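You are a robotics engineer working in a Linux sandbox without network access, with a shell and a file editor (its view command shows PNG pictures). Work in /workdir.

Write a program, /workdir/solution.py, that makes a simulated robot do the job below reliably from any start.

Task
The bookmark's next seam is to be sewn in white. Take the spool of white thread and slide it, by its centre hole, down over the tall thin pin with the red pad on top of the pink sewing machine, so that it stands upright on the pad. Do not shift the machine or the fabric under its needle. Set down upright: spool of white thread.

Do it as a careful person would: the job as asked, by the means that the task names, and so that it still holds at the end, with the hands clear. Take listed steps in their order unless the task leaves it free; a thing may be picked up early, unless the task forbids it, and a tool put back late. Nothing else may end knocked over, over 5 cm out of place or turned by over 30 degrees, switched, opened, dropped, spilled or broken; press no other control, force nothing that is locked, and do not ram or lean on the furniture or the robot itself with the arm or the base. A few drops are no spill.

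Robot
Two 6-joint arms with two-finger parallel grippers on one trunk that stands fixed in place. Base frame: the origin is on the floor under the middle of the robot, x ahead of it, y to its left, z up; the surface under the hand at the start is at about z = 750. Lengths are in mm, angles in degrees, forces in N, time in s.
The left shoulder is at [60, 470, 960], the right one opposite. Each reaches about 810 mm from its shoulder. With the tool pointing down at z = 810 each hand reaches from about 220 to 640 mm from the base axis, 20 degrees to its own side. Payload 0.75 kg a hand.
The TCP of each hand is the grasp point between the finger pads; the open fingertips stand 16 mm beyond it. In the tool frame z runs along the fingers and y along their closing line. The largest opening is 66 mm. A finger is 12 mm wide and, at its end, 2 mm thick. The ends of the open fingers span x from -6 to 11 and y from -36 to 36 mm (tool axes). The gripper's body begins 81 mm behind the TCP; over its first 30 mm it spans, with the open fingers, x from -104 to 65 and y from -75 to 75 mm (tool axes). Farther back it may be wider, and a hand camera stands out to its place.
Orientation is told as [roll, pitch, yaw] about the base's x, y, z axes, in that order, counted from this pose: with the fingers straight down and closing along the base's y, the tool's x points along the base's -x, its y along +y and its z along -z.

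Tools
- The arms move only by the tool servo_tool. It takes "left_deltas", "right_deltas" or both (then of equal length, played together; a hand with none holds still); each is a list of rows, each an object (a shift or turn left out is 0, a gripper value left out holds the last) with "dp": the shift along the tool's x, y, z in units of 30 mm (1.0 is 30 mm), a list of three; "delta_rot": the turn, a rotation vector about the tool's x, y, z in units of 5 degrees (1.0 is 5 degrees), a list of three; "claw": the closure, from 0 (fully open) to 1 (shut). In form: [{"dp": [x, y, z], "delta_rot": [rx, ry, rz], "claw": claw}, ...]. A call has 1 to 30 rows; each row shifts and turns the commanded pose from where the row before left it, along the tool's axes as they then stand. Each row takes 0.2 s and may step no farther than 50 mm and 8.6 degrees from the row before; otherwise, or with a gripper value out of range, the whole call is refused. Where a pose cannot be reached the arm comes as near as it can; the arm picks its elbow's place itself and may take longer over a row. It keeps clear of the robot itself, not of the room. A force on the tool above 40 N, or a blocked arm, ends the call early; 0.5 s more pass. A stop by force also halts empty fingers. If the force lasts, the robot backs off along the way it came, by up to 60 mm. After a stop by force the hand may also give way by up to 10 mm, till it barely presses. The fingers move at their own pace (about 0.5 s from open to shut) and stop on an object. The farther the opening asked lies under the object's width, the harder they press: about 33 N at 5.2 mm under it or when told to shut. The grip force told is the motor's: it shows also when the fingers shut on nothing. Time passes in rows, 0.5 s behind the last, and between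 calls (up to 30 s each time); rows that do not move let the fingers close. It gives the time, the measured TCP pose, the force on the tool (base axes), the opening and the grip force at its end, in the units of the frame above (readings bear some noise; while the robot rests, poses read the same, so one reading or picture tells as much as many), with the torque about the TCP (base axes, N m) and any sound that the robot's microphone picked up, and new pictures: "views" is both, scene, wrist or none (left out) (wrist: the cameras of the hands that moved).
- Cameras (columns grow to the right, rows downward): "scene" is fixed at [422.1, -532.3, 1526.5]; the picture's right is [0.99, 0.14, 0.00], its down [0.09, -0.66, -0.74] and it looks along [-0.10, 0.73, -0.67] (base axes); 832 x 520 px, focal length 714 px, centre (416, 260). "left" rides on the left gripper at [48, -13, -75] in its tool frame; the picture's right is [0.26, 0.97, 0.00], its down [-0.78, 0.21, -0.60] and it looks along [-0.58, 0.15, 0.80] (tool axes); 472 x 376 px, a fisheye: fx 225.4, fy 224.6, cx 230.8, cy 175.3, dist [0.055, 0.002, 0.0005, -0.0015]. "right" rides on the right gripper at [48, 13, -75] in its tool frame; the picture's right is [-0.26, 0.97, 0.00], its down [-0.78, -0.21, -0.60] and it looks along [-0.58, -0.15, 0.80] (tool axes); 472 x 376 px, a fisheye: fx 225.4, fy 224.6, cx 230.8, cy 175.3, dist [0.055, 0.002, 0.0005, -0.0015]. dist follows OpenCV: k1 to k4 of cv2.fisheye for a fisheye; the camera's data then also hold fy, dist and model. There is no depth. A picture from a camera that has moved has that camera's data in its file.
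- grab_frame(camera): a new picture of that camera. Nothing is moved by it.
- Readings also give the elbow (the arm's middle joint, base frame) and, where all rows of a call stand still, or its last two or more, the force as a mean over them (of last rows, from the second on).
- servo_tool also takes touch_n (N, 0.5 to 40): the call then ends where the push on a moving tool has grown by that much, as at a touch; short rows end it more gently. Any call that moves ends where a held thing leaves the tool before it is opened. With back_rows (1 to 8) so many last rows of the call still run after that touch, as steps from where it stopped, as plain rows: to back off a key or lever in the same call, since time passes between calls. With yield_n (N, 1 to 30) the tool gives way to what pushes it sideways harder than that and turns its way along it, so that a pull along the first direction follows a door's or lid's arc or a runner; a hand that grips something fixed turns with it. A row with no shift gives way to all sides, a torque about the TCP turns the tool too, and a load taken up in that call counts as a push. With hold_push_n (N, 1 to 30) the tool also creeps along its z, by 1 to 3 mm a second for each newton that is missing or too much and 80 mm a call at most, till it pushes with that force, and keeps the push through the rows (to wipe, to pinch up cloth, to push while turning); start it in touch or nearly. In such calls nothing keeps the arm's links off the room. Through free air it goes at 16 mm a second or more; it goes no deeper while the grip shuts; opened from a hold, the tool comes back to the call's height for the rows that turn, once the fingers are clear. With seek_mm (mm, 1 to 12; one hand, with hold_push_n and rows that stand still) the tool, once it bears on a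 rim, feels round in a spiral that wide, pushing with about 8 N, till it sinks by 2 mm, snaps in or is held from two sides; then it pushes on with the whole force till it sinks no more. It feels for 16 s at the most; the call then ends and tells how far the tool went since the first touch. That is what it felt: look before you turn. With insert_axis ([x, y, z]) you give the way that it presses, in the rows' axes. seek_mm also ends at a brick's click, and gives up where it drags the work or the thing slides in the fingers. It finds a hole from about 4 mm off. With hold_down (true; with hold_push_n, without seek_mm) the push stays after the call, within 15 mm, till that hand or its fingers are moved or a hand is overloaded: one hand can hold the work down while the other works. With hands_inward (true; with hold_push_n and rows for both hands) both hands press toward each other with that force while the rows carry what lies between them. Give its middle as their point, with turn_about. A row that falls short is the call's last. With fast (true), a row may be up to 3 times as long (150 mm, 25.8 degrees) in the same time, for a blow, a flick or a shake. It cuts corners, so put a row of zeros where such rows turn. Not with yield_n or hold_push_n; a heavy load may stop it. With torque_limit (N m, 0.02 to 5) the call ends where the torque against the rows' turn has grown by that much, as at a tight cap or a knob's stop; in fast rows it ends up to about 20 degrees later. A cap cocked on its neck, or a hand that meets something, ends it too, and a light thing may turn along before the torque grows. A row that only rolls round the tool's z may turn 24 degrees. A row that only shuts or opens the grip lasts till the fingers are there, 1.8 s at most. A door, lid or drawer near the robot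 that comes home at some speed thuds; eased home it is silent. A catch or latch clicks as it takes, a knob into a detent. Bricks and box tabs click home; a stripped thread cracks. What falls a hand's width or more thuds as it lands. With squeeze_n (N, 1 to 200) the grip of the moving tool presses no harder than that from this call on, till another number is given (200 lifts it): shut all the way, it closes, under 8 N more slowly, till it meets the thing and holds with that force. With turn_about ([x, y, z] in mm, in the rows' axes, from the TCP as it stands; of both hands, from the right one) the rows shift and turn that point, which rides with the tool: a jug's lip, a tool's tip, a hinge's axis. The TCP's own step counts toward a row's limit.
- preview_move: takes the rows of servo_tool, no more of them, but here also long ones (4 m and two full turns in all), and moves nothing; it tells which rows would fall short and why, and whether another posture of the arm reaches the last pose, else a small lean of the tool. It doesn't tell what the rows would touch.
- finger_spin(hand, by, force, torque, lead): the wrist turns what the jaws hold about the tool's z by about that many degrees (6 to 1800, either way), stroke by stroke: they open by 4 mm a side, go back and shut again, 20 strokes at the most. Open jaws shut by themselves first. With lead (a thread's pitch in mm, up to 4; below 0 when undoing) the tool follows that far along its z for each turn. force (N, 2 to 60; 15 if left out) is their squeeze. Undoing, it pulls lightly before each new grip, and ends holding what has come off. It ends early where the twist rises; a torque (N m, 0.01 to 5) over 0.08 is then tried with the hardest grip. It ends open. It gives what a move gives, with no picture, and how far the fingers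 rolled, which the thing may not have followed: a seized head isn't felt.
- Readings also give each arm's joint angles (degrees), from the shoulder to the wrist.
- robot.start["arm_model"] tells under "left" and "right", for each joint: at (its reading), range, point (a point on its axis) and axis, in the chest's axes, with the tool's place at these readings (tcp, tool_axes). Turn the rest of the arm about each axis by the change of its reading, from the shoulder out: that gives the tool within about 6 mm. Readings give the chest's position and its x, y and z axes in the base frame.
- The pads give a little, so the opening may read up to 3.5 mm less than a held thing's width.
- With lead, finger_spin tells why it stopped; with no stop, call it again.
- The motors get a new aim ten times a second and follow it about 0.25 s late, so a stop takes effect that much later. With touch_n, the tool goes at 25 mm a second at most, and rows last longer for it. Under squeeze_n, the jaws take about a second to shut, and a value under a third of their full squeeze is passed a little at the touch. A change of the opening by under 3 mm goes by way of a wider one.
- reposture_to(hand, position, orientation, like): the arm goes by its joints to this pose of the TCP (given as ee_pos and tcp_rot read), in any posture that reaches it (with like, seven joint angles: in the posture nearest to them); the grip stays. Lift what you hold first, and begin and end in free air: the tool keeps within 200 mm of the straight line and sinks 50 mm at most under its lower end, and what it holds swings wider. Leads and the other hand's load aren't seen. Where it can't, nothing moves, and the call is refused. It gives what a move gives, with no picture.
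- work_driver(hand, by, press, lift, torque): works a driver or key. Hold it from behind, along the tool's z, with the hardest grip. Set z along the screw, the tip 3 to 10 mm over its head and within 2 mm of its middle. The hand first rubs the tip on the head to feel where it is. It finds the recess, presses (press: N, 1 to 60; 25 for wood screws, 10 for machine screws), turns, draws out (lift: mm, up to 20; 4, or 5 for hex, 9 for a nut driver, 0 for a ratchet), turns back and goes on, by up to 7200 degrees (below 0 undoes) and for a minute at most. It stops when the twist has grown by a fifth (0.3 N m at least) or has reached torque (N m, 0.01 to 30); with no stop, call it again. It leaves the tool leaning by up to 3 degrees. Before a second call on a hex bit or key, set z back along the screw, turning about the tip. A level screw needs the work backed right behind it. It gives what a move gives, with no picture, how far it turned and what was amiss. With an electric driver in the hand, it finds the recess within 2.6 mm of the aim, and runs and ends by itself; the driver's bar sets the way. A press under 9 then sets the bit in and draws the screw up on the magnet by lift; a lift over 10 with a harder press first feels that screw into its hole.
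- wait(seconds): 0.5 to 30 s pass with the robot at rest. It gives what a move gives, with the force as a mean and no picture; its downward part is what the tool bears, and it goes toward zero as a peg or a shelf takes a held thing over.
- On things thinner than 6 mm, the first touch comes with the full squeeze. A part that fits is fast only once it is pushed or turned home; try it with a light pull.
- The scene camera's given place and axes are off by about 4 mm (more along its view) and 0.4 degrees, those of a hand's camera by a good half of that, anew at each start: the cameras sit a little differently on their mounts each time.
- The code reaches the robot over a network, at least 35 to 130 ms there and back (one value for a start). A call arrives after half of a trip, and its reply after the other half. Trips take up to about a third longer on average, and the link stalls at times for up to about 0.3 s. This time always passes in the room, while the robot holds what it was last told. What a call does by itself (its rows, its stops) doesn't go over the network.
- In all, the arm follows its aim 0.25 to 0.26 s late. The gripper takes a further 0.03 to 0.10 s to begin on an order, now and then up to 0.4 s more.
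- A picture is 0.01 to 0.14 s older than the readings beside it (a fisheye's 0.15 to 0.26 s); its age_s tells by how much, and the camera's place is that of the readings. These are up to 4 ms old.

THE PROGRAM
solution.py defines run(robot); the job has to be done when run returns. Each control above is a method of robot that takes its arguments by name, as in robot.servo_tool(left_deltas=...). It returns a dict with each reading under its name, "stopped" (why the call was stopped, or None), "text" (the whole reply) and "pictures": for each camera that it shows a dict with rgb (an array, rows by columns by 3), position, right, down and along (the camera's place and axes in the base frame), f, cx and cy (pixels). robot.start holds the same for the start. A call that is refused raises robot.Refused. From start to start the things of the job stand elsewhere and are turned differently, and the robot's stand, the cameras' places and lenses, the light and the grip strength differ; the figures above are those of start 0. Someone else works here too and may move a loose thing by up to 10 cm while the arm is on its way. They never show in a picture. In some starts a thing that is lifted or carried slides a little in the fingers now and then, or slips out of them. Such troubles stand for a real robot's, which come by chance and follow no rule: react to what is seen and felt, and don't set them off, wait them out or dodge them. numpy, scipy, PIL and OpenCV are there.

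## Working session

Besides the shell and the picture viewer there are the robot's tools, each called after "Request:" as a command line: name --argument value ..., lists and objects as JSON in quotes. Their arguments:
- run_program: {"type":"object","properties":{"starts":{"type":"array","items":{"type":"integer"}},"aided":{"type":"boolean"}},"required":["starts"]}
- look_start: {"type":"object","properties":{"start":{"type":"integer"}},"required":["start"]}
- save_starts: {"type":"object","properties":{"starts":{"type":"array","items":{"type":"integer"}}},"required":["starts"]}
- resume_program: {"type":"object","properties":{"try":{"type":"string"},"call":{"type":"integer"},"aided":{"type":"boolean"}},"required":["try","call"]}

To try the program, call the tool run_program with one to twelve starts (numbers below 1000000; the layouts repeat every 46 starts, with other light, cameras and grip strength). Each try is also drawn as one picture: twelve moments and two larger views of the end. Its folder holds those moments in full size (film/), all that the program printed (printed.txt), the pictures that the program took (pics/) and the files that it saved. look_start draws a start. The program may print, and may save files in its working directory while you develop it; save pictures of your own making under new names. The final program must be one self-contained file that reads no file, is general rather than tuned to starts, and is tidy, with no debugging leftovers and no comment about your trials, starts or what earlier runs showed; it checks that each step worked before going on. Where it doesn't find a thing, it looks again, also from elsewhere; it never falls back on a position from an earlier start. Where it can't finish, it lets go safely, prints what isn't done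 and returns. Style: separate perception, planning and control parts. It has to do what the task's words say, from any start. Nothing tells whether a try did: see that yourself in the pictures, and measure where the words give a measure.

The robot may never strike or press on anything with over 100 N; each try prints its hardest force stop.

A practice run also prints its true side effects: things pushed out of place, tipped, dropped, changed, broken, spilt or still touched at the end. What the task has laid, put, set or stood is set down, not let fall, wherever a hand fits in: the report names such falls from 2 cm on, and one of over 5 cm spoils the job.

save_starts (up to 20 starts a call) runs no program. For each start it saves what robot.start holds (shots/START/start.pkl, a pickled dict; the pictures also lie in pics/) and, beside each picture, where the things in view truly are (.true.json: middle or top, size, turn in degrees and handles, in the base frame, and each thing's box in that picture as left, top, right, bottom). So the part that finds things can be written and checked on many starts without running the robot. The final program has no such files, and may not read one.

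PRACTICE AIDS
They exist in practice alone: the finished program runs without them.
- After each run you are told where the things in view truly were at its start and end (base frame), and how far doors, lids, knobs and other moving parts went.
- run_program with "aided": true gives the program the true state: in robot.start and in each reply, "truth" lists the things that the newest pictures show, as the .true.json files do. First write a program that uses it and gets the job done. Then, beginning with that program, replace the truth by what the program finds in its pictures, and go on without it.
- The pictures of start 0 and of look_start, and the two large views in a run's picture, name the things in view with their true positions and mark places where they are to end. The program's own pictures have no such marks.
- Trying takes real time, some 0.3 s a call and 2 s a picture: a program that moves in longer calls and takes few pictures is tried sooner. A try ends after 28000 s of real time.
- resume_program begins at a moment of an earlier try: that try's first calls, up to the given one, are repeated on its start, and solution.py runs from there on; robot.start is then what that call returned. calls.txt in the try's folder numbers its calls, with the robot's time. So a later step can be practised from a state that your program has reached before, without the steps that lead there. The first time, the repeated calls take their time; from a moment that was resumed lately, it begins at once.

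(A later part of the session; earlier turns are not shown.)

```bash
cd /workdir && cat src/3_kin.py src/4_plan.py
```

```text
# ----------------------------------------------------------------------------
# Planning: kinematics and clearances
# ----------------------------------------------------------------------------

TOOL_DOWN = np.diag([-1.0, 1.0, -1.0])
WRIST_TO_TOOL = np.array([[0.0, 0.0, 1.0], [0.0, 1.0, 0.0], [-1.0, 0.0, 0.0]])
FULL_OPENING = 66.0
WAIST, SHOULDER, ELBOW, FOREARM_ROLL, WRIST_PITCH, WRIST_ROLL = range(6)


def tool_rotation(roll_pitch_yaw):
    return Rotation.from_euler("xyz", roll_pitch_yaw, degrees=True).as_matrix() @ TOOL_DOWN


def leaning_tool(lean, azimuth):
    """Fingers closing level, raised by `lean` from straight down, pointing to `azimuth`."""
    return tool_rotation([0.0, -lean, azimuth])


class Kinematics:
    """One arm of six joints."""
    READ = [0, 1, 3, 4, 5, 6]

    def __init__(self, name, start):
        model = start["arm_model"][name]
        point = np.array(model["point"], float) + start["chest position"]
        self.shoulder = point[1]
        upper = point[3] - point[1]
        self.upper = np.linalg.norm(upper)
        self.fore = np.linalg.norm(point[5] - point[3])
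        self.hand = np.linalg.norm(np.add(model["tcp"], start["chest position"]) - point[5])
        self.bend = np.degrees(np.arccos(upper[2] / self.upper))
        self.bend = self.bend * np.sign(upper @ heading(model["at"][0] * model["axis"][0][2])) - model["at"][1]
        mirror = model["axis"][0][2]
        self.sign = np.array([mirror, 1, 1, mirror, 1, mirror], float)
        self.limits = np.array(model["range"], float)[self.READ]
        self.camera_side = 13.0 * mirror

    def from_readings(self, angles):
        return np.array(angles, float)[self.READ] * self.sign

    def to_readings(self, q):
        angles = np.zeros(7)
        angles[self.READ] = q * self.sign
        return angles.tolist()

    def _chain(self, q):
        waist = turn("z", q[0])
        elbow = self.shoulder + waist @ turn("y", q[1] + self.bend)[:, 2] * self.upper
        forearm = waist @ turn("y", q[1] + q[2] - 90.0)
        wrist = elbow + forearm[:, 0] * self.fore
        rotation = forearm @ turn("x", q[3]) @ turn("y", q[4]) @ turn("x", q[5]) @ WRIST_TO_TOOL
        return elbow, wrist, rotation

    def pose(self, q):
        _, wrist, rotation = self._chain(q)
        return wrist + self.hand * rotation[:, 2], rotation

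    def solve(self, position, rotation, slack=8.0):
        """Joints for a pose (elbow up, forearm not flipped), or None if out of reach."""
        wrist = position - self.hand * rotation[:, 2] - self.shoulder
        reach = np.linalg.norm(wrist)
        if not 150.0 < reach < self.upper + self.fore - slack:
            return None
        rise = np.degrees(np.arcsin(wrist[2] / reach))
        at_shoulder, at_wrist = (np.degrees(np.arccos((a * a + reach ** 2 - b * b) / (2 * a * reach)))
                                 for a, b in ((self.upper, self.fore), (self.fore, self.upper)))
        shoulder = 90.0 - rise - at_shoulder - self.bend
        elbow = 90.0 - rise + at_wrist - shoulder
        forearm = turn("z", bearing(wrist)) @ turn("y", shoulder + elbow - 90.0)
        rest = forearm.T @ rotation @ WRIST_TO_TOOL.T
        pitch = np.degrees(np.arccos(np.clip(rest[0, 0], -1, 1)))
        roll = np.degrees(np.arctan2(rest[1, 0], -rest[2, 0]))
        if abs(roll) > 90.0:
            roll, pitch = wrap(roll + 180.0), -pitch
        last = (turn("x", roll) @ turn("y", pitch)).T @ rest
        q = np.array([bearing(wrist), shoulder, elbow, roll, pitch,
                      np.degrees(np.arctan2(last[2, 1], last[1, 1]))])
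        return q if np.all((q > self.limits[:, 0] + 5) & (q < self.limits[:, 1] - 5)) else None

    def jacobian(self, q, point):
        """Shift of a point that rides on the tool (mm) and turn of the tool, per degree of each joint."""
        position, rotation = self.pose(q)
        local = rotation.T @ (point - position)
        columns = []
        for step in 0.01 * np.eye(6):
            p, r = self.pose(q + step)
            spin = Rotation.from_matrix(r @ rotation.T).as_rotvec(degrees=True)
            columns.append(np.r_[p + r @ local - point, spin] / 0.01)
        return np.array(columns).T

    def solve_near(self, q, position, rotation):
        """Joints near q for a pose; gives up some yaw rather than whirl the wrist."""
        weights = np.diag([1.0, 1.0, 1.0, 3.0, 3.0, 0.5])
        stay = np.diag([0.01, 0.01, 0.01, 0.15, 0.01, 0.05])
        first = q = np.array(q, float)
        for _ in range(12):
            p, r = self.pose(q)
            error = np.r_[position - p, Rotation.from_matrix(rotation @ r.T).as_rotvec(degrees=True)]
            step = np.linalg.lstsq(np.r_[weights @ self.jacobian(q, p), stay],
                                   np.r_[weights @ error, stay @ (first - q)], rcond=None)[0]
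            q = np.clip(q + step * min(1.0, 12.0 / max(np.abs(step).max(), 1e-9)),
                        self.limits[:, 0] + 3, self.limits[:, 1] - 3)
            q[ELBOW] = max(q[ELBOW], self.bend + 8.0)
            if np.abs(step).max() < 0.005:
                break
        return q

    def balls(self, q, opening=FULL_OPENING):
        """Centres and radii of balls that cover the hand and the arm."""
        elbow, wrist, rotation = self._chain(q)
        half = opening / 2
        hand = [(52, self.camera_side, -82, 17), (-82, 0, -103, 34), (-45, 0, -130, 24),
                (0, 0, -130, 38), (0, 0, -165, 34)]
        for s in (-1, 1):
            hand += [(2, s * (half + 1), 9, 9), (2, s * (half + 3), -8, 13), (2, s * (half + 7), -28, 20),
                     (0, s * (half + 8), -55, 28), (0, s * 55, -94, 27), (0, s * 22, -94, 29)]
        if opening < 35.0:
            hand.append((8, 0, 7, 22))      # the spool
        hand = np.array(hand, float)
        steps = np.linspace(0, 1, 8)[:, None]
        links = np.r_[wrist + steps * (elbow - wrist), elbow + steps[1:6] * (self.shoulder - elbow)]
        centres = wrist + self.hand * rotation[:, 2] + hand[:, :3] @ rotation.T
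        return np.r_[centres, links], np.r_[hand[:, 3], np.full(len(links), 38.0)]


# ----------------------------------------------------------------------------
# Planning: grasps, the watching hand's place and routes
# ----------------------------------------------------------------------------

GRIP_HEIGHT = 26.0          # of the TCP above a standing spool's foot
CARRY_Z = TABLE_Z + PAD_ABOVE_TABLE + PIN_LENGTH + GRIP_HEIGHT + 45.0
LOOK_BACK = 115.0           # from where the hand first looks at the spool, along the fingers
BLIND_GAP = 45.0            # the clearance wanted where the hand moves by its readings alone
PLATFORM = (np.array([-260.0, -615.0, 765.0]), np.array([176.0, 615.0, 836.0]))
MACHINE = (np.array([-105.0, -52.0, -219.0]), np.array([135.0, 68.0, 0.0]))
MACHINE_POSTS = (np.array([-48.0, -6.0, 0.0]), np.array([6.0, 6.0, PIN_LENGTH]))


def box_distance(points, box):
    return np.linalg.norm(np.maximum(np.maximum(box[0] - points, points - box[1]), 0.0), axis=-1)


def ball_gap(a, b):
    return float((np.linalg.norm(a[0][:, None] - b[0], axis=-1) - a[1][:, None] - b[1]).min())


@dataclass
class Room:
    """What the arms must keep clear of."""
    pad: np.ndarray
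    heading: float

    def clearance(self, balls):
        centres, radii = balls
        local = (centres - self.pad) @ turn("z", self.heading)
        distance = np.min([box_distance(centres, PLATFORM), box_distance(local, MACHINE),
                           box_distance(local, MACHINE_POSTS), centres[:, 2] - TABLE_Z + 15.0], axis=0)
        return float((distance - radii).min())

    def hides(self, eye, points):
        """Which of the points are in the machine or behind it, seen from the eye."""
        way = points[:, None] + np.linspace(0.0, 1.0, 40)[:, None] * (eye - points)[:, None]
        return (box_distance((way - self.pad) @ turn("z", self.heading), MACHINE) == 0.0).any(1)


def facing(kin, point):
    return bearing(point - kin.shoulder)


def around_shoulder(kin, inward, radius, z, lean):
    """Joints for a hand that is swung by `inward` degrees toward the robot's middle."""
    azimuth = -inward * np.sign(kin.shoulder[1])
    place = np.r_[kin.shoulder[:2], z] + radius * heading(azimuth)
    return kin.solve(place, leaning_tool(lean, azimuth))


def parked(kin):
    """Drawn back on its own side, well above the table."""
    return around_shoulder(kin, 20.0, 290.0, kin.shoulder[2] + 160.0, 20.0)


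def plan_parking(kin, room, eye):
    """Like parked, but where the arm hides least of the pin and of the table before the machine from the eye."""
    table = np.array(list(product((-210.0, -140.0, -70.0, 0.0, 70.0), (130.0, 190.0, 250.0, 310.0), [-200.0])))
    rays = unit(room.pad + np.r_[np.zeros((10, 3)), table] @ turn("z", room.heading).T - eye)
    options = []
    for inward, radius in product(np.arange(0.0, 56.0, 5.0), (290.0, 230.0)):
        q = around_shoulder(kin, inward, radius, kin.shoulder[2] + 160.0, 20.0)
        if q is not None:
            centres, radii = kin.balls(q)
            gap = np.linalg.norm(np.cross(rays[:, None], centres - eye), axis=-1) - radii
            hidden = np.clip(1.0 - gap.min(1) / 40.0, 0.0, 1.0).mean()
            options.append((hidden + 0.0005 * abs(inward - 20.0) - 0.0001 * radius, q))
    return cheapest(options)[1]


def lookouts(kin, room):
    """Joints from which the hand's camera overlooks the table, each as low as is safe."""
    for inward, radius in ((55.0, 430.0), (30.0, 380.0), (70.0, 520.0), (5.0, 340.0)):
        for z in (940.0, 1000.0, 1090.0) if room is not None else (1110.0,):
            q = around_shoulder(kin, inward, radius, z, 5.0 + max(z - 940.0, 0.0) / 5.0)
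            if q is not None and (room is None or room.clearance(kin.balls(q)) > 50.0):
                yield q
                break


def over_pin(kin, room, lean, height, back=0.0):
    azimuth = facing(kin, room.pad)
    return kin.solve(room.pad + height * UP - back * heading(azimuth), leaning_tool(lean, azimuth))


def holding_pose(grip, spool, azimuth):
    """The tool's pose that gives the spool, held as `grip` in the tool's frame, that upright or lying pose."""
    rotation = leaning_tool(holding_lean(grip, spool), azimuth)
    rotation = swing(rotation @ grip.axis, spool.axis) @ rotation
    return spool.foot - rotation @ grip.foot, rotation


def holding_lean(grip, spool):
    return grip_lean(grip) - (90.0 if spool.lies() else 0.0)


def grip_lean(grip):
    """The lean of the hand at which the held spool is upright."""
    return float(np.degrees(np.arctan2(-grip.axis[0], -grip.axis[2])))


def fingertip_height(grip):
    """How high the fingers end above the held spool's foot."""
    return float(min((np.array([x, 0.0, 16.0]) - grip.foot) @ grip.axis for x in (-6.0, 11.0)))


def fits_on_pin(grip):
    """Whether the spool is held so that the hand stays clear of the pin and the machine."""
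    return 36.0 < grip_lean(grip) < 66.0 and 0.0 < fingertip_height(grip) < 26.0


def plan_staging(kin, room, grip):
    """Joints that hold the spool just short of the pin, or None if it can't be put on as it is held."""
    if not fits_on_pin(grip):
        return None
    azimuth = facing(kin, room.pad)
    above = room.pad + (PIN_LENGTH + 22.0) * UP
    if kin.solve(*holding_pose(grip, Rod(above), azimuth), slack=3.0) is None:
        return None
    return kin.solve(*holding_pose(grip, Rod(above + 6.0 * UP - 55.0 * heading(azimuth)), azimuth))


def creeping_step(kin, q, point, sideways, drop):
    """The change of joints that lowers a point by the shoulder and steers it by the waist and the wrist."""
    jacobian = kin.jacobian(q, point)
    change = np.zeros(6)
    change[SHOULDER] = drop / -jacobian[2, SHOULDER]
    steering = jacobian[:2, [WAIST, WRIST_PITCH]]
    change[[WAIST, WRIST_PITCH]] = np.linalg.solve(steering.T @ steering + 0.05 * np.eye(2),
                                                   steering.T @ (sideways - jacobian[:2] @ change))
    return change


def axis_for_descent(kin, q, foot, place):
    """The spool's axis, at that place from the pin's tip, from which creeping down the pin brings it upright."""
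    jacobian = kin.jacobian(q, foot)[:, [WAIST, SHOULDER, WRIST_PITCH]]
    change = np.linalg.solve(jacobian[:3], (10.0 - PIN_LENGTH) * UP - place)
    return Rotation.from_rotvec(-jacobian[3:] @ change, degrees=True).apply(UP)


def shifted_joints(kin, q, foot, offset, wanted):
    """Joints near q that take the held spool from one pose by the pin's tip to another."""
    jacobian = kin.jacobian(q, foot)
    change = np.r_[wanted.foot - offset.foot, np.degrees(np.cross(offset.axis, wanted.axis))[:2], 0.0]
    weighted = jacobian.T * np.array([1.0, 1.0, 1.0, 1.0, 1.0, 0.01])
    return q + np.linalg.solve(weighted @ jacobian + 1e-3 * np.eye(6), weighted @ change)


@dataclass
class Grasp:
    hand: str
    lean: float
    azimuth: float
    opening: float
    roll: float = 0.0       # about a lying spool's axis

    def rolled(self):
        return Rotation.from_rotvec(self.roll * heading(self.azimuth), degrees=True).as_matrix()

    def rotation(self):
        return self.rolled() @ leaning_tool(self.lean, self.azimuth)

    def oriented(self, spool):
        """A lying spool with that end as its foot which will be down when the hand has raised it."""
        if spool.lies() and spool.axis @ heading(self.azimuth) < 0.0:
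            return Rod(spool.at(SPOOL_HEIGHT), -spool.axis, quality=spool.quality)
        return spool

    def position(self, spool, back=0.0):
        """Where the TCP grips the spool, or stands `back` short of that."""
        point = self.oriented(spool).at(GRIP_HEIGHT)
        if spool.lies():
            point = point + (7.0 + 0.15 * abs(self.roll)) * self.rolled() @ UP
        return point - back * self.rotation()[:, 2] + 0.15 * back * UP


def grasp_cost(kin, room, grasp, spool, least_gap=10.0):
    """How awkward a grasp is; infinite where it is out of reach or too near to something."""
    places = [grasp.position(spool, back) for back in (0.0, 60.0, LOOK_BACK)] + [grasp.position(spool) + 60 * UP]
    gaps = []
    for place in places:
        q = kin.solve(place, grasp.rotation(), slack=14.0)
        if q is None:
            return np.inf
        gaps.append(room.clearance(kin.balls(q, grasp.opening)))
        if gaps[-1] < least_gap:
            return np.inf
    wrist = places[0] - kin.hand * grasp.rotation()[:, 2]
    swerve = abs(wrap(grasp.azimuth - facing(kin, wrist)))
    tightness = max(24.0 - min(gaps), 0.0) / 4.0 + max(BLIND_GAP - gaps[2], 0.0) / 25.0
    return (swerve / (25.0 if grasp.lean > 40.0 else 100.0) + tightness
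            + max(np.linalg.norm(wrist - kin.shoulder) - 560.0, 0.0) / 30.0 + (FULL_OPENING - grasp.opening) / 20.0)


def cheapest(options):
    """Of (cost, choice) pairs the best that is possible, else (inf, None)."""
    return min((o for o in options if np.isfinite(o[0])), key=lambda o: o[0], default=(np.inf, None))


def side_grasps(kins, room, spool):
    """(cost, grasp) for the grasps of a standing spool with which the same hand reaches over the pin."""
    for hand, kin in kins.items():
        for lean in (45.0, 50.0, 55.0):
            q = over_pin(kin, room, lean, PIN_LENGTH + GRIP_HEIGHT + 25.0)
            if q is None:
                continue
            stretch = max(65.0 - q[ELBOW], 0.0) / 10.0 + abs(lean - 50.0) / 8.0
            for swerve in np.arange(-90.0, 91.0, 10.0):
                for opening in (FULL_OPENING, 48.0):
                    grasp = Grasp(hand, lean, facing(kin, spool.foot) + swerve, opening)
                    yield stretch + grasp_cost(kin, room, grasp, spool), grasp


def relay_grasps(kins, room, spool):
    """(cost, grasp) for grasps that serve to take the spool to a better spot, and if they can to stand it up."""
    if spool.lies():
        leans, rolls = (-48.0, -40.0, -32.0, -15.0, 0.0, 15.0), (0.0, -25.0, 25.0)
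        azimuths = bearing(spool.axis) + np.array([0.0, 180.0])
    else:
        leans, rolls, azimuths = (-15.0, 0.0, 15.0, 30.0, 45.0), (0.0,), np.arange(-180.0, 180.0, 15.0)
    for grasp in starmap(Grasp, product(kins, leans, azimuths, (FULL_OPENING, 48.0, 38.0), rolls)):
        makeshift = 4.0 * (spool.lies() and grasp.lean > -30.0) + 0.1 * abs(grasp.roll)
        yield grasp_cost(kins[grasp.hand], room, grasp, spool, least_gap=-4.0) + makeshift, grasp


def plan_grasp(kins, room, spool, failed):
    """A grasp from the side that does for the whole job if there is one, else any; unlike those that failed."""
    def untried(options):
        for cost, grasp in options:
            turns = [abs(wrap(grasp.azimuth - old.azimuth)) for old in failed if old.hand == grasp.hand]
            yield cost + sum(3.0 if angle < 25.0 else 0.8 for angle in turns), grasp

    cost, grasp = (np.inf, None) if spool.lies() else cheapest(untried(side_grasps(kins, room, spool)))
    return grasp if cost < 5.5 else cheapest(untried(relay_grasps(kins, room, spool)))[1] or grasp


def spots_for_relay(kins, room):
    """(cost, spot) for places on the table before the machine from which a side grasp is easy."""
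    for along, front in product((-60.0, -15.0, 30.0, 75.0), (135.0, 165.0, 195.0)):
        spot = room.pad + turn("z", room.heading) @ [along, front, 0.0]
        spot[2] = TABLE_Z
        yield cheapest(side_grasps(kins, room, Rod(spot)))[0], spot


def plan_setting_down(kin, room, grip, spots):
    """Joints above the best of the (cost, spot) at which this hand can stand the spool, or else lay it; or None."""
    options = []
    for (cost, spot), azimuth in product(spots, np.arange(-180.0, 180.0, 15.0)):
        laid = Rod(spot + FLANGE_RADIUS * UP - SPOOL_HEIGHT / 2 * heading(azimuth), heading(azimuth))
        raising = 10.0 + grasp_cost(kin, room, Grasp("", -40.0, azimuth, FULL_OPENING), laid)
        for spool, later in ((Rod(spot), 0.0), (laid, raising)):
            q = kin.solve(*holding_pose(grip, Rod(spool.foot + 35.0 * UP, spool.axis), azimuth))
            if q is not None:
                grasp = Grasp("", holding_lean(grip, spool), azimuth, 48.0)
                options.append((cost + later + grasp_cost(kin, room, grasp, spool, least_gap=5.0), q))
    return cheapest(options)[1]


def plan_watch(kin, room, holder, lean):
    """Joints at which the free hand's camera sees the pin from near, clear of the holding arm."""
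    heights = (GRIP_HEIGHT, GRIP_HEIGHT + PIN_LENGTH + 25.0)
    busy = [holder.balls(q, 40.0) for h in heights for back in (0.0, 50.0)
            if (q := over_pin(holder, room, lean, h, back)) is not None]
    for back in np.arange(55.0, 260.0, 8.0):
        for watch_lean in (52.0, 58.0, 64.0):
            rise = 0.17 * back + 0.9 * (watch_lean - 52.0) + 50.0
            q = over_pin(kin, room, watch_lean, rise, back)
            if q is None:
                continue
            balls = kin.balls(q)
            if room.clearance(balls) > 22.0 and all(ball_gap(balls, b) > 22.0 for b in busy):
                return q
    return None


def raised(kin, q):
    """The same hand at carrying height, drawn in as far as that needs."""
    position, rotation = kin.pose(q)
    inward = -heading(q[WAIST])
    for draw in (0.0, 40.0, 80.0, 120.0, 180.0):
        place = np.r_[position[:2], max(position[2], CARRY_Z)] + draw * inward
        if kin.solve(place, rotation) is not None:
            for part in (0.25, 0.5, 0.75, 1.0):
                q = kin.solve_near(q, position + part * (place - position), rotation)
            return q
    return parked(kin)


def way_out(kin, room, q, opening):
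    """A short straight step of the hand: up, or aslant where it is low and tight against something."""
    position, rotation = kin.pose(q)
    if room is None or position[2] > room.pad[2]:
        return 55.0 * UP

    def freedom(step):
        return sum(min(room.clearance(kin.balls(kin.solve_near(q, position + part * step, rotation), opening)), 5.0)
                   for part in (0.2, 0.5, 1.0)) + 0.05 * step[2]

    front = heading(room.heading + 90.0)
    return max((55.0 * unit(UP + slant * front) for slant in (0.0, 0.5, -0.5, 3.0, -3.0)), key=freedom)


def plan_route(kin, room, start, goal, other, opening):
    """Joint waypoints from start to goal that keep best clear of the room and the other arm."""
    def clearance(q):
        balls = kin.balls(q, opening)
        return min(room.clearance(balls), ball_gap(balls, other))

    ends = [(kin.pose(q)[0], clearance(q) - 3.0) for q in (start, goal)]

    def shortfall(q):
        place = kin.pose(q)[0]
        return min(BLIND_GAP, *(gap + 0.15 * np.linalg.norm(place - end) for end, gap in ends)) - clearance(q)

    def worst(route):
        return max(0.0, *(shortfall(a + t * (b - a)) for a, b in zip([start] + route, route)
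                          for t in np.linspace(0, 1, 3 + int(np.abs(b - a).max() / 3))))

    if worst([goal]) == 0.0:
        return [goal]
    up, down = raised(kin, start), raised(kin, goal)
    routes = [[goal], [up, goal], [down, goal], [up, down, goal], [up, parked(kin), goal],
              [up, parked(kin), down, goal]]
    return min(routes, key=lambda route: worst(route) + 0.5 * len(route))
```

```bash
cd /workdir && cat src/5_arm.py src/6_hold.py
```

```text
# ----------------------------------------------------------------------------
# Control: one arm
# ----------------------------------------------------------------------------

class Stopped(Exception):
    """A move ended early, or not where it should."""


class OutOfReach(Stopped):
    """A move was not begun, as the arm could not follow it."""


class Arm:
    """Moves an arm joint by joint, allowing for each joint's friction."""

    def __init__(self, robot, name):
        self.robot, self.name = robot, name
        self.kin = Kinematics(name, robot.start)
        # A joint's reading less its aim, after it has turned forward (row 0) and back (row 1).
        self.lag = np.array([[-0.15, 0.3, -0.3, -0.4, -0.2, -0.3], [0.15, 2.5, 0.9, 0.4, 0.6, 0.3]])
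        self._read(robot.start)
        self.aim = self.joints.copy()       # the joints of the commanded pose
        self.aim_known = False

    def _read(self, reply):
        self.joints = self.kin.from_readings(reply[self.name + "_joint angles"])
        self.position = np.array(reply[self.name + "_ee_pos"], float)
        self.rotation = tool_rotation(reply[self.name + "_tcp_rot"])
        self.opening = reply[self.name + "_gripper_width"]

    def _lose_aim(self, reason):
        self.aim, self.aim_known = self.joints.copy(), False
        raise Stopped(reason)

    def _finish(self, reply):
        self._read(reply)
        note("arm", None, arm=self, reply=reply)  #DBG
        if reply["stopped"] or "out of reach" in reply["text"]:
            self._lose_aim(reply["stopped"] or f"the {self.name} arm fell short")

    def _servo(self, rows, **options):
        self._finish(self.robot.servo_tool(**{self.name + "_deltas": rows}, **options))

    def balls(self):
        return self.kin.balls(self.joints, self.opening)

    def view(self):
        return View(self.robot.grab_frame(camera=self.name)["pictures"][self.name])

    def reposture(self, route):
        """Go through joint waypoints by absolute orders, after which the aim is known exactly."""
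        for q in route:
            position, rotation = self.kin.pose(q)
            angles = Rotation.from_matrix(rotation @ TOOL_DOWN).as_euler("xyz", degrees=True)
            try:
                reply = self.robot.reposture_to(hand=self.name, position=position.tolist(),
                                                orientation=angles.tolist(), like=self.kin.to_readings(q))
            except self.robot.Refused:
                self.follow([q])
            else:
                self.aim, self.aim_known = q.copy(), True
                self._finish(reply)

    def _rows(self, aims, step):
        """(row, aim after it) for leading the aim through joint waypoints, about `step` mm a row."""
        position, rotation = self.kin.pose(self.aim)
        for a, b in zip([self.aim] + aims, aims):
            way = [self.kin.pose(a + t * (b - a)) for t in np.linspace(0, 1, 9)]
            length = max(np.linalg.norm(p1 - p0) for (p0, _), (p1, _) in zip(way, way[1:])) * 8
            spin = max(Rotation.from_matrix(r0.T @ r1).magnitude() for (_, r0), (_, r1) in zip(way, way[1:])) * 8
            count = int(max(length / step, np.degrees(spin) / 7.0, np.abs(b - a).max() / 9.0)) + 1
            for t in np.arange(1, count + 1) / count:
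                p, r = self.kin.pose(a + t * (b - a))
                twist = Rotation.from_matrix(rotation.T @ r).as_rotvec(degrees=True)
                shift = rotation.T @ (p - position)
                yield {"dp": (shift / 30.0).tolist(), "delta_rot": (twist / 5.0).tolist()}, a + t * (b - a)
                position, rotation = p, r
        yield {}, aims[-1].copy()

    def follow(self, aims, step=22.0, preview=True):
        """Lead the aim through joint waypoints, and check that the arm has followed."""
        steps = list(self._rows(aims, step))
        for first in range(0, len(steps), 30):
            rows, passed = (list(part) for part in zip(*steps[first:first + 30]))
            if preview and "fall short" in self.robot.preview_move(**{self.name + "_deltas": rows})["text"]:
                raise OutOfReach(f"the {self.name} arm can't go that way")
            self.aim = passed[-1]
            self._servo(rows)
        if np.any(np.abs(self.joints - self.aim) > [4.0, 7.0, 6.0, 40.0, 8.0, 40.0]):
            self._lose_aim(f"the {self.name} arm has strayed")

    def _lag_toward(self, change, otherwise):
        return np.where(np.abs(change) < 0.06, otherwise, np.where(change > 0, self.lag[0], self.lag[1]))

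    def go(self, route, step=22.0):
        """Bring the joints' readings through the waypoints, and learn the friction's lag from it."""
        aims, lag = [], self.joints - self.aim
        for before, q in zip([self.joints] + route, route):
            old, lag = lag, self._lag_toward(q - before, lag)
            if np.abs(lag - old).max() > 0.5:
                aims.append(before - lag + 0.15 * (lag - old))      # takes up the slack first
            aims.append(q - lag)
        self.follow(aims, step)
        moved = self.joints - before
        for j in np.nonzero(np.abs(moved) > 0.35)[0]:
            row = int(moved[j] < 0)
            self.lag[row, j] += 0.6 * np.clip(self.joints[j] - self.aim[j] - self.lag[row, j], -0.6, 0.6)

    def reach(self, position, rotation, step=12.0):
        """A short, nearly straight move of the TCP."""
        start = self.kin.pose(self.joints)[0]
        count = int(np.linalg.norm(position - start) / 30.0) + 1
        route, q = [], self.joints
        for part in np.arange(1, count + 1) / count:
            q = self.kin.solve_near(q, start + part * (position - start), rotation)
            route.append(q)
        self.go(route, step)

    def creep(self, point, sideways, drop):
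        """A fine step of a point on the tool: down by the shoulder, sideways by the waist and the wrist."""
        aim = self.aim + creeping_step(self.kin, self.joints, point, sideways, drop)
        if drop > 0.0:
            aim[SHOULDER] = max(aim[SHOULDER], self.joints[SHOULDER] - 0.45)
        self.follow([aim], preview=False)

    def push(self):
        """About how hard (N) the shoulder presses the hand down, its own friction included."""
        return 10.0 * (self.aim[SHOULDER] - self.joints[SHOULDER] + 0.3)

    def relax(self):
        """Leave every joint where it is, held by its friction alone."""
        self.follow([self.joints - self.lag.mean(0)], preview=False)

    def open(self, width=FULL_OPENING):
        self._servo([{"claw": 1.0 - width / FULL_OPENING}, {}])

    def shut(self, force):
        self._servo([{"claw": 1.0}, {}, {}], squeeze_n=force)


# ----------------------------------------------------------------------------
# Control: the spool in the hand, and threading it onto the pin
# ----------------------------------------------------------------------------

FIRM_GRIP, LIGHT_GRIP = 30.0, 5.0       # N


class Setback(Exception):
    """A step did not work out."""


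def close_in(arm, grasp, spool):
    """Bring the open fingers round the spool, step by step and by sight; gives the spool as last seen."""
    spool = grasp.oriented(spool)
    if spool.lies():
        grasp = replace(grasp, azimuth=bearing(spool.axis))
    for back in (70.0, 35.0, 0.0, 0.0, 0.0):
        if np.linalg.norm(grasp.position(spool) - arm.position) < 2.5:
            break
        arm.reach(grasp.position(spool, back), grasp.rotation())
        view = arm.view()
        sight = spool.foot - view.eye
        doubts = [spread(shift, lean, sight, shift + 1.0) for shift, lean in ((2.0, 2.0), (5.0, 3.0), (9.0, 3.0))]
        spool = track(view, spool_outline, spool, doubts)
        note("near", spool, spool=spool, view=view, miss=grasp.position(spool) - arm.position)  #DBG
        if spool.quality < 0.35:
            raise Setback("the spool is no longer where it was")
    if np.linalg.norm(grasp.position(spool) - arm.position) > 7.0:
        raise Setback("the hand did not reach the spool")
    return spool


class Hold:
    """The spool in a hand: its pose in the tool's frame, kept up to date by that hand's camera."""

    def __init__(self, arm, spool):
        self.arm = arm
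        self.grip = spool.within(arm.position, arm.rotation)
        self.usual_quality = spool.quality
        self.seen = True        # whether the last look showed it clearly
        self.lifted_at = arm.joints
        self.friction = 0.0     # the most that the arm has pushed while creeping down through free air

    def spool(self):
        return self.grip.placed(self.arm.position, self.arm.rotation)

    def felt(self):
        return 17.0 < self.arm.opening < 31.0

    def lift(self):
        self.arm.shut(FIRM_GRIP)
        if not self.felt():
            raise Setback("the grip missed the spool")
        self.arm.reach(self.arm.position + 40.0 * UP, self.arm.rotation)
        self.lifted_at = self.arm.joints

    def look(self):
        """Check the grip; gives the picture and the spool in it."""
        if not self.felt():
            raise Setback("the spool is not in the hand")
        arm, view = self.arm, self.arm.view()
        spool = find_held_spool(view, self.spool(), arm.position, arm.rotation[:, 1], self.usual_quality)
        self.seen = spool.quality > 0.3
        if self.seen:
            self.grip = spool.within(arm.position, arm.rotation)
        note("held", spool, spool=spool, view=view, grip=self.grip.foot, lean=grip_lean(self.grip))  #DBG
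        return view, spool

    def creep(self, error, drop, free=False):
        """A fine step down that also works off a sideways error; `free` where nothing can be touched yet."""
        self.arm.creep(self.spool().foot, 0.6 * np.clip(error, -3.0, 3.0), drop)
        if free:
            self.friction = max(self.friction, min(self.arm.push(), 5.0))

    def load(self):
        """About how hard (N) the spool bears on something while it creeps down."""
        return self.arm.push() - self.friction

    def lower_to_table(self):
        start = self.spool().foot
        for _ in range(45):
            foot = self.spool().foot
            self.creep((start - foot)[:2], 2.5 if self.load() < 0.5 else 1.3, free=start[2] - foot[2] < 12.0)
            note("    lower", None, way=start - self.spool().foot, load=float(self.load()))  #DBG
            if self.load() > 4.5:
                return
            if foot[2] < TABLE_Z - 25.0:
                break
        raise Setback("the spool did not meet the table")

    def release(self):
        """Let go where the spool stands and draw the fingers out."""
        arm = self.arm
        arm.relax()
        arm.open(46.0)
        arm.reach(arm.position - 45.0 * arm.rotation[:, 2] + 8.0 * UP, arm.rotation, step=8.0)


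class Threading:
    """Brings the held spool's hole over the pin and slides it down to the pad."""
    HOVER = 20.0        # over the pin's tip, where the spool's lean is set
    TARGETS = [(0.0, 0.0)] * 2 + [radius * heading(angle)[:2] for radius, angle in (
        (2.0, 0), (2.0, 180), (2.0, 90), (2.0, 270), (3.5, 45), (3.5, 225), (3.5, 135), (3.5, 315))]

    def __init__(self, hold, gauge, other_views):
        self.hold, self.arm, self.gauge, self.other_views = hold, hold.arm, gauge, other_views
        self.tip = None             # where the arm's readings have the pin's tip
        self.levelling = None       # the turn from the spool's read axis to its seen one

    def measure(self):
        """The spool's pose from the pin's tip, as the cameras see it."""
        view, spool = self.hold.look()
        offset = self.gauge.measure(view, spool, self.other_views()) if self.hold.seen else None
        if offset is None:
            raise Setback("the spool and the pin are not both in sight")
        spool = self.hold.spool()
        self.tip, self.levelling = spool.foot - offset.foot, swing(spool.axis, offset.axis)
        return offset

    def offset(self):
        """The same pose, by the arm's readings since the last look."""
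        spool = self.hold.spool()
        return Rod(spool.foot - self.tip, self.levelling @ spool.axis)

    def height(self):
        return self.offset().foot[2]

    def lean_error(self, offset):
        wanted = axis_for_descent(self.arm.kin, self.arm.joints, self.hold.spool().foot, offset.foot)
        note("lean error", None, e=np.degrees(offset.axis - wanted)[:2], wanted=np.degrees(wanted[:2]))  #DBG
        return np.degrees(np.linalg.norm(offset.axis - wanted))

    def approach(self):
        """Bring the spool roughly over the pin, at the right lean."""
        kin = self.arm.kin
        for attempt in range(6):
            offset = self.measure()
            if not fits_on_pin(self.hold.grip):
                raise Setback("the spool has slid in the fingers")
            if (np.linalg.norm(offset.foot[:2]) < 6.0 and 10.0 < offset.foot[2] < 28.0
                    and self.lean_error(offset) < 1.5 + 0.3 * attempt):
                return
            foot = self.hold.spool().foot
            wanted = Rod(self.HOVER * UP, axis_for_descent(kin, self.arm.joints, foot, self.HOVER * UP))
            self.arm.go([shifted_joints(kin, self.arm.joints, foot, offset, wanted)], step=8.0)
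        raise Setback("the spool did not come to rest over the pin")

    def error(self, target):
        """The sideways way to the target, of the middle of as much of the hole as the pin fills."""
        return target - self.offset().at(max(-self.height(), 0.0) / 2)[:2]

    def steer(self, target, drop):
        self.hold.creep(self.error(target), drop, free=self.height() > 8.0)
        note("    steer", None, off=self.offset().foot, load=float(self.hold.load()))  #DBG

    def come_down(self, target):
        """Come down to just above the tip."""
        for _ in range(25):
            height = self.height()
            if (height < 7.5 and np.linalg.norm(self.error(target)) < 1.0) or self.hold.load() > 4.5:
                break
            self.steer(target, min(2.5, height - 5.0) if height > 6.0 else 0.0)

    def enter(self, target):
        """Feel for the hole; whether the pin is in it."""
        for _ in range(30):
            if self.height() < -6.0 or self.hold.load() > 4.5:
                break
            lined_up = np.linalg.norm(self.error(target)) < 0.9
            self.steer(target, 1.3 if lined_up or not -2.0 < self.height() < 4.0 else 0.0)
        offset = self.measure()
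        return offset.foot[2] < -4.0 and np.linalg.norm(offset.foot[:2]) < 5.0

    def sink(self, goal):
        """Slide down the pin to that height, or until the spool bears on something."""
        for _ in range(30):
            near_pad = self.height() < 3.5 - PIN_LENGTH
            if self.height() < goal or self.hold.load() > (2.5 if near_pad else 5.0):
                break
            self.steer(np.zeros(2), 2.5 if self.hold.load() < 0.0 and not near_pad else 1.3)

    def slide_down(self):
        """Lower the spool to the pad in a light grip, in which the pin can right it; whether it got there."""
        self.arm.shut(LIGHT_GRIP)
        self.sink(-18.0)
        self.measure()
        self.sink(-PIN_LENGTH - 4.0)
        self.hold.look()
        note("down", self.offset(), load=float(self.hold.load()))  #DBG
        return self.height() < 16.0 - PIN_LENGTH

    def lift_off(self):
        self.arm.relax()
        self.arm.shut(FIRM_GRIP)
        self.arm.reach(self.arm.position + max(self.HOVER - self.height(), 0.0) * UP, self.arm.rotation, step=5.0)

    def run(self):
        for target in np.array(self.TARGETS):
            self.approach()
            self.come_down(target)
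            if self.lean_error(self.measure()) < 3.5 and self.enter(target) and self.slide_down():
                return
            self.lift_off()
        raise Setback("the pin did not go into the hole")
```

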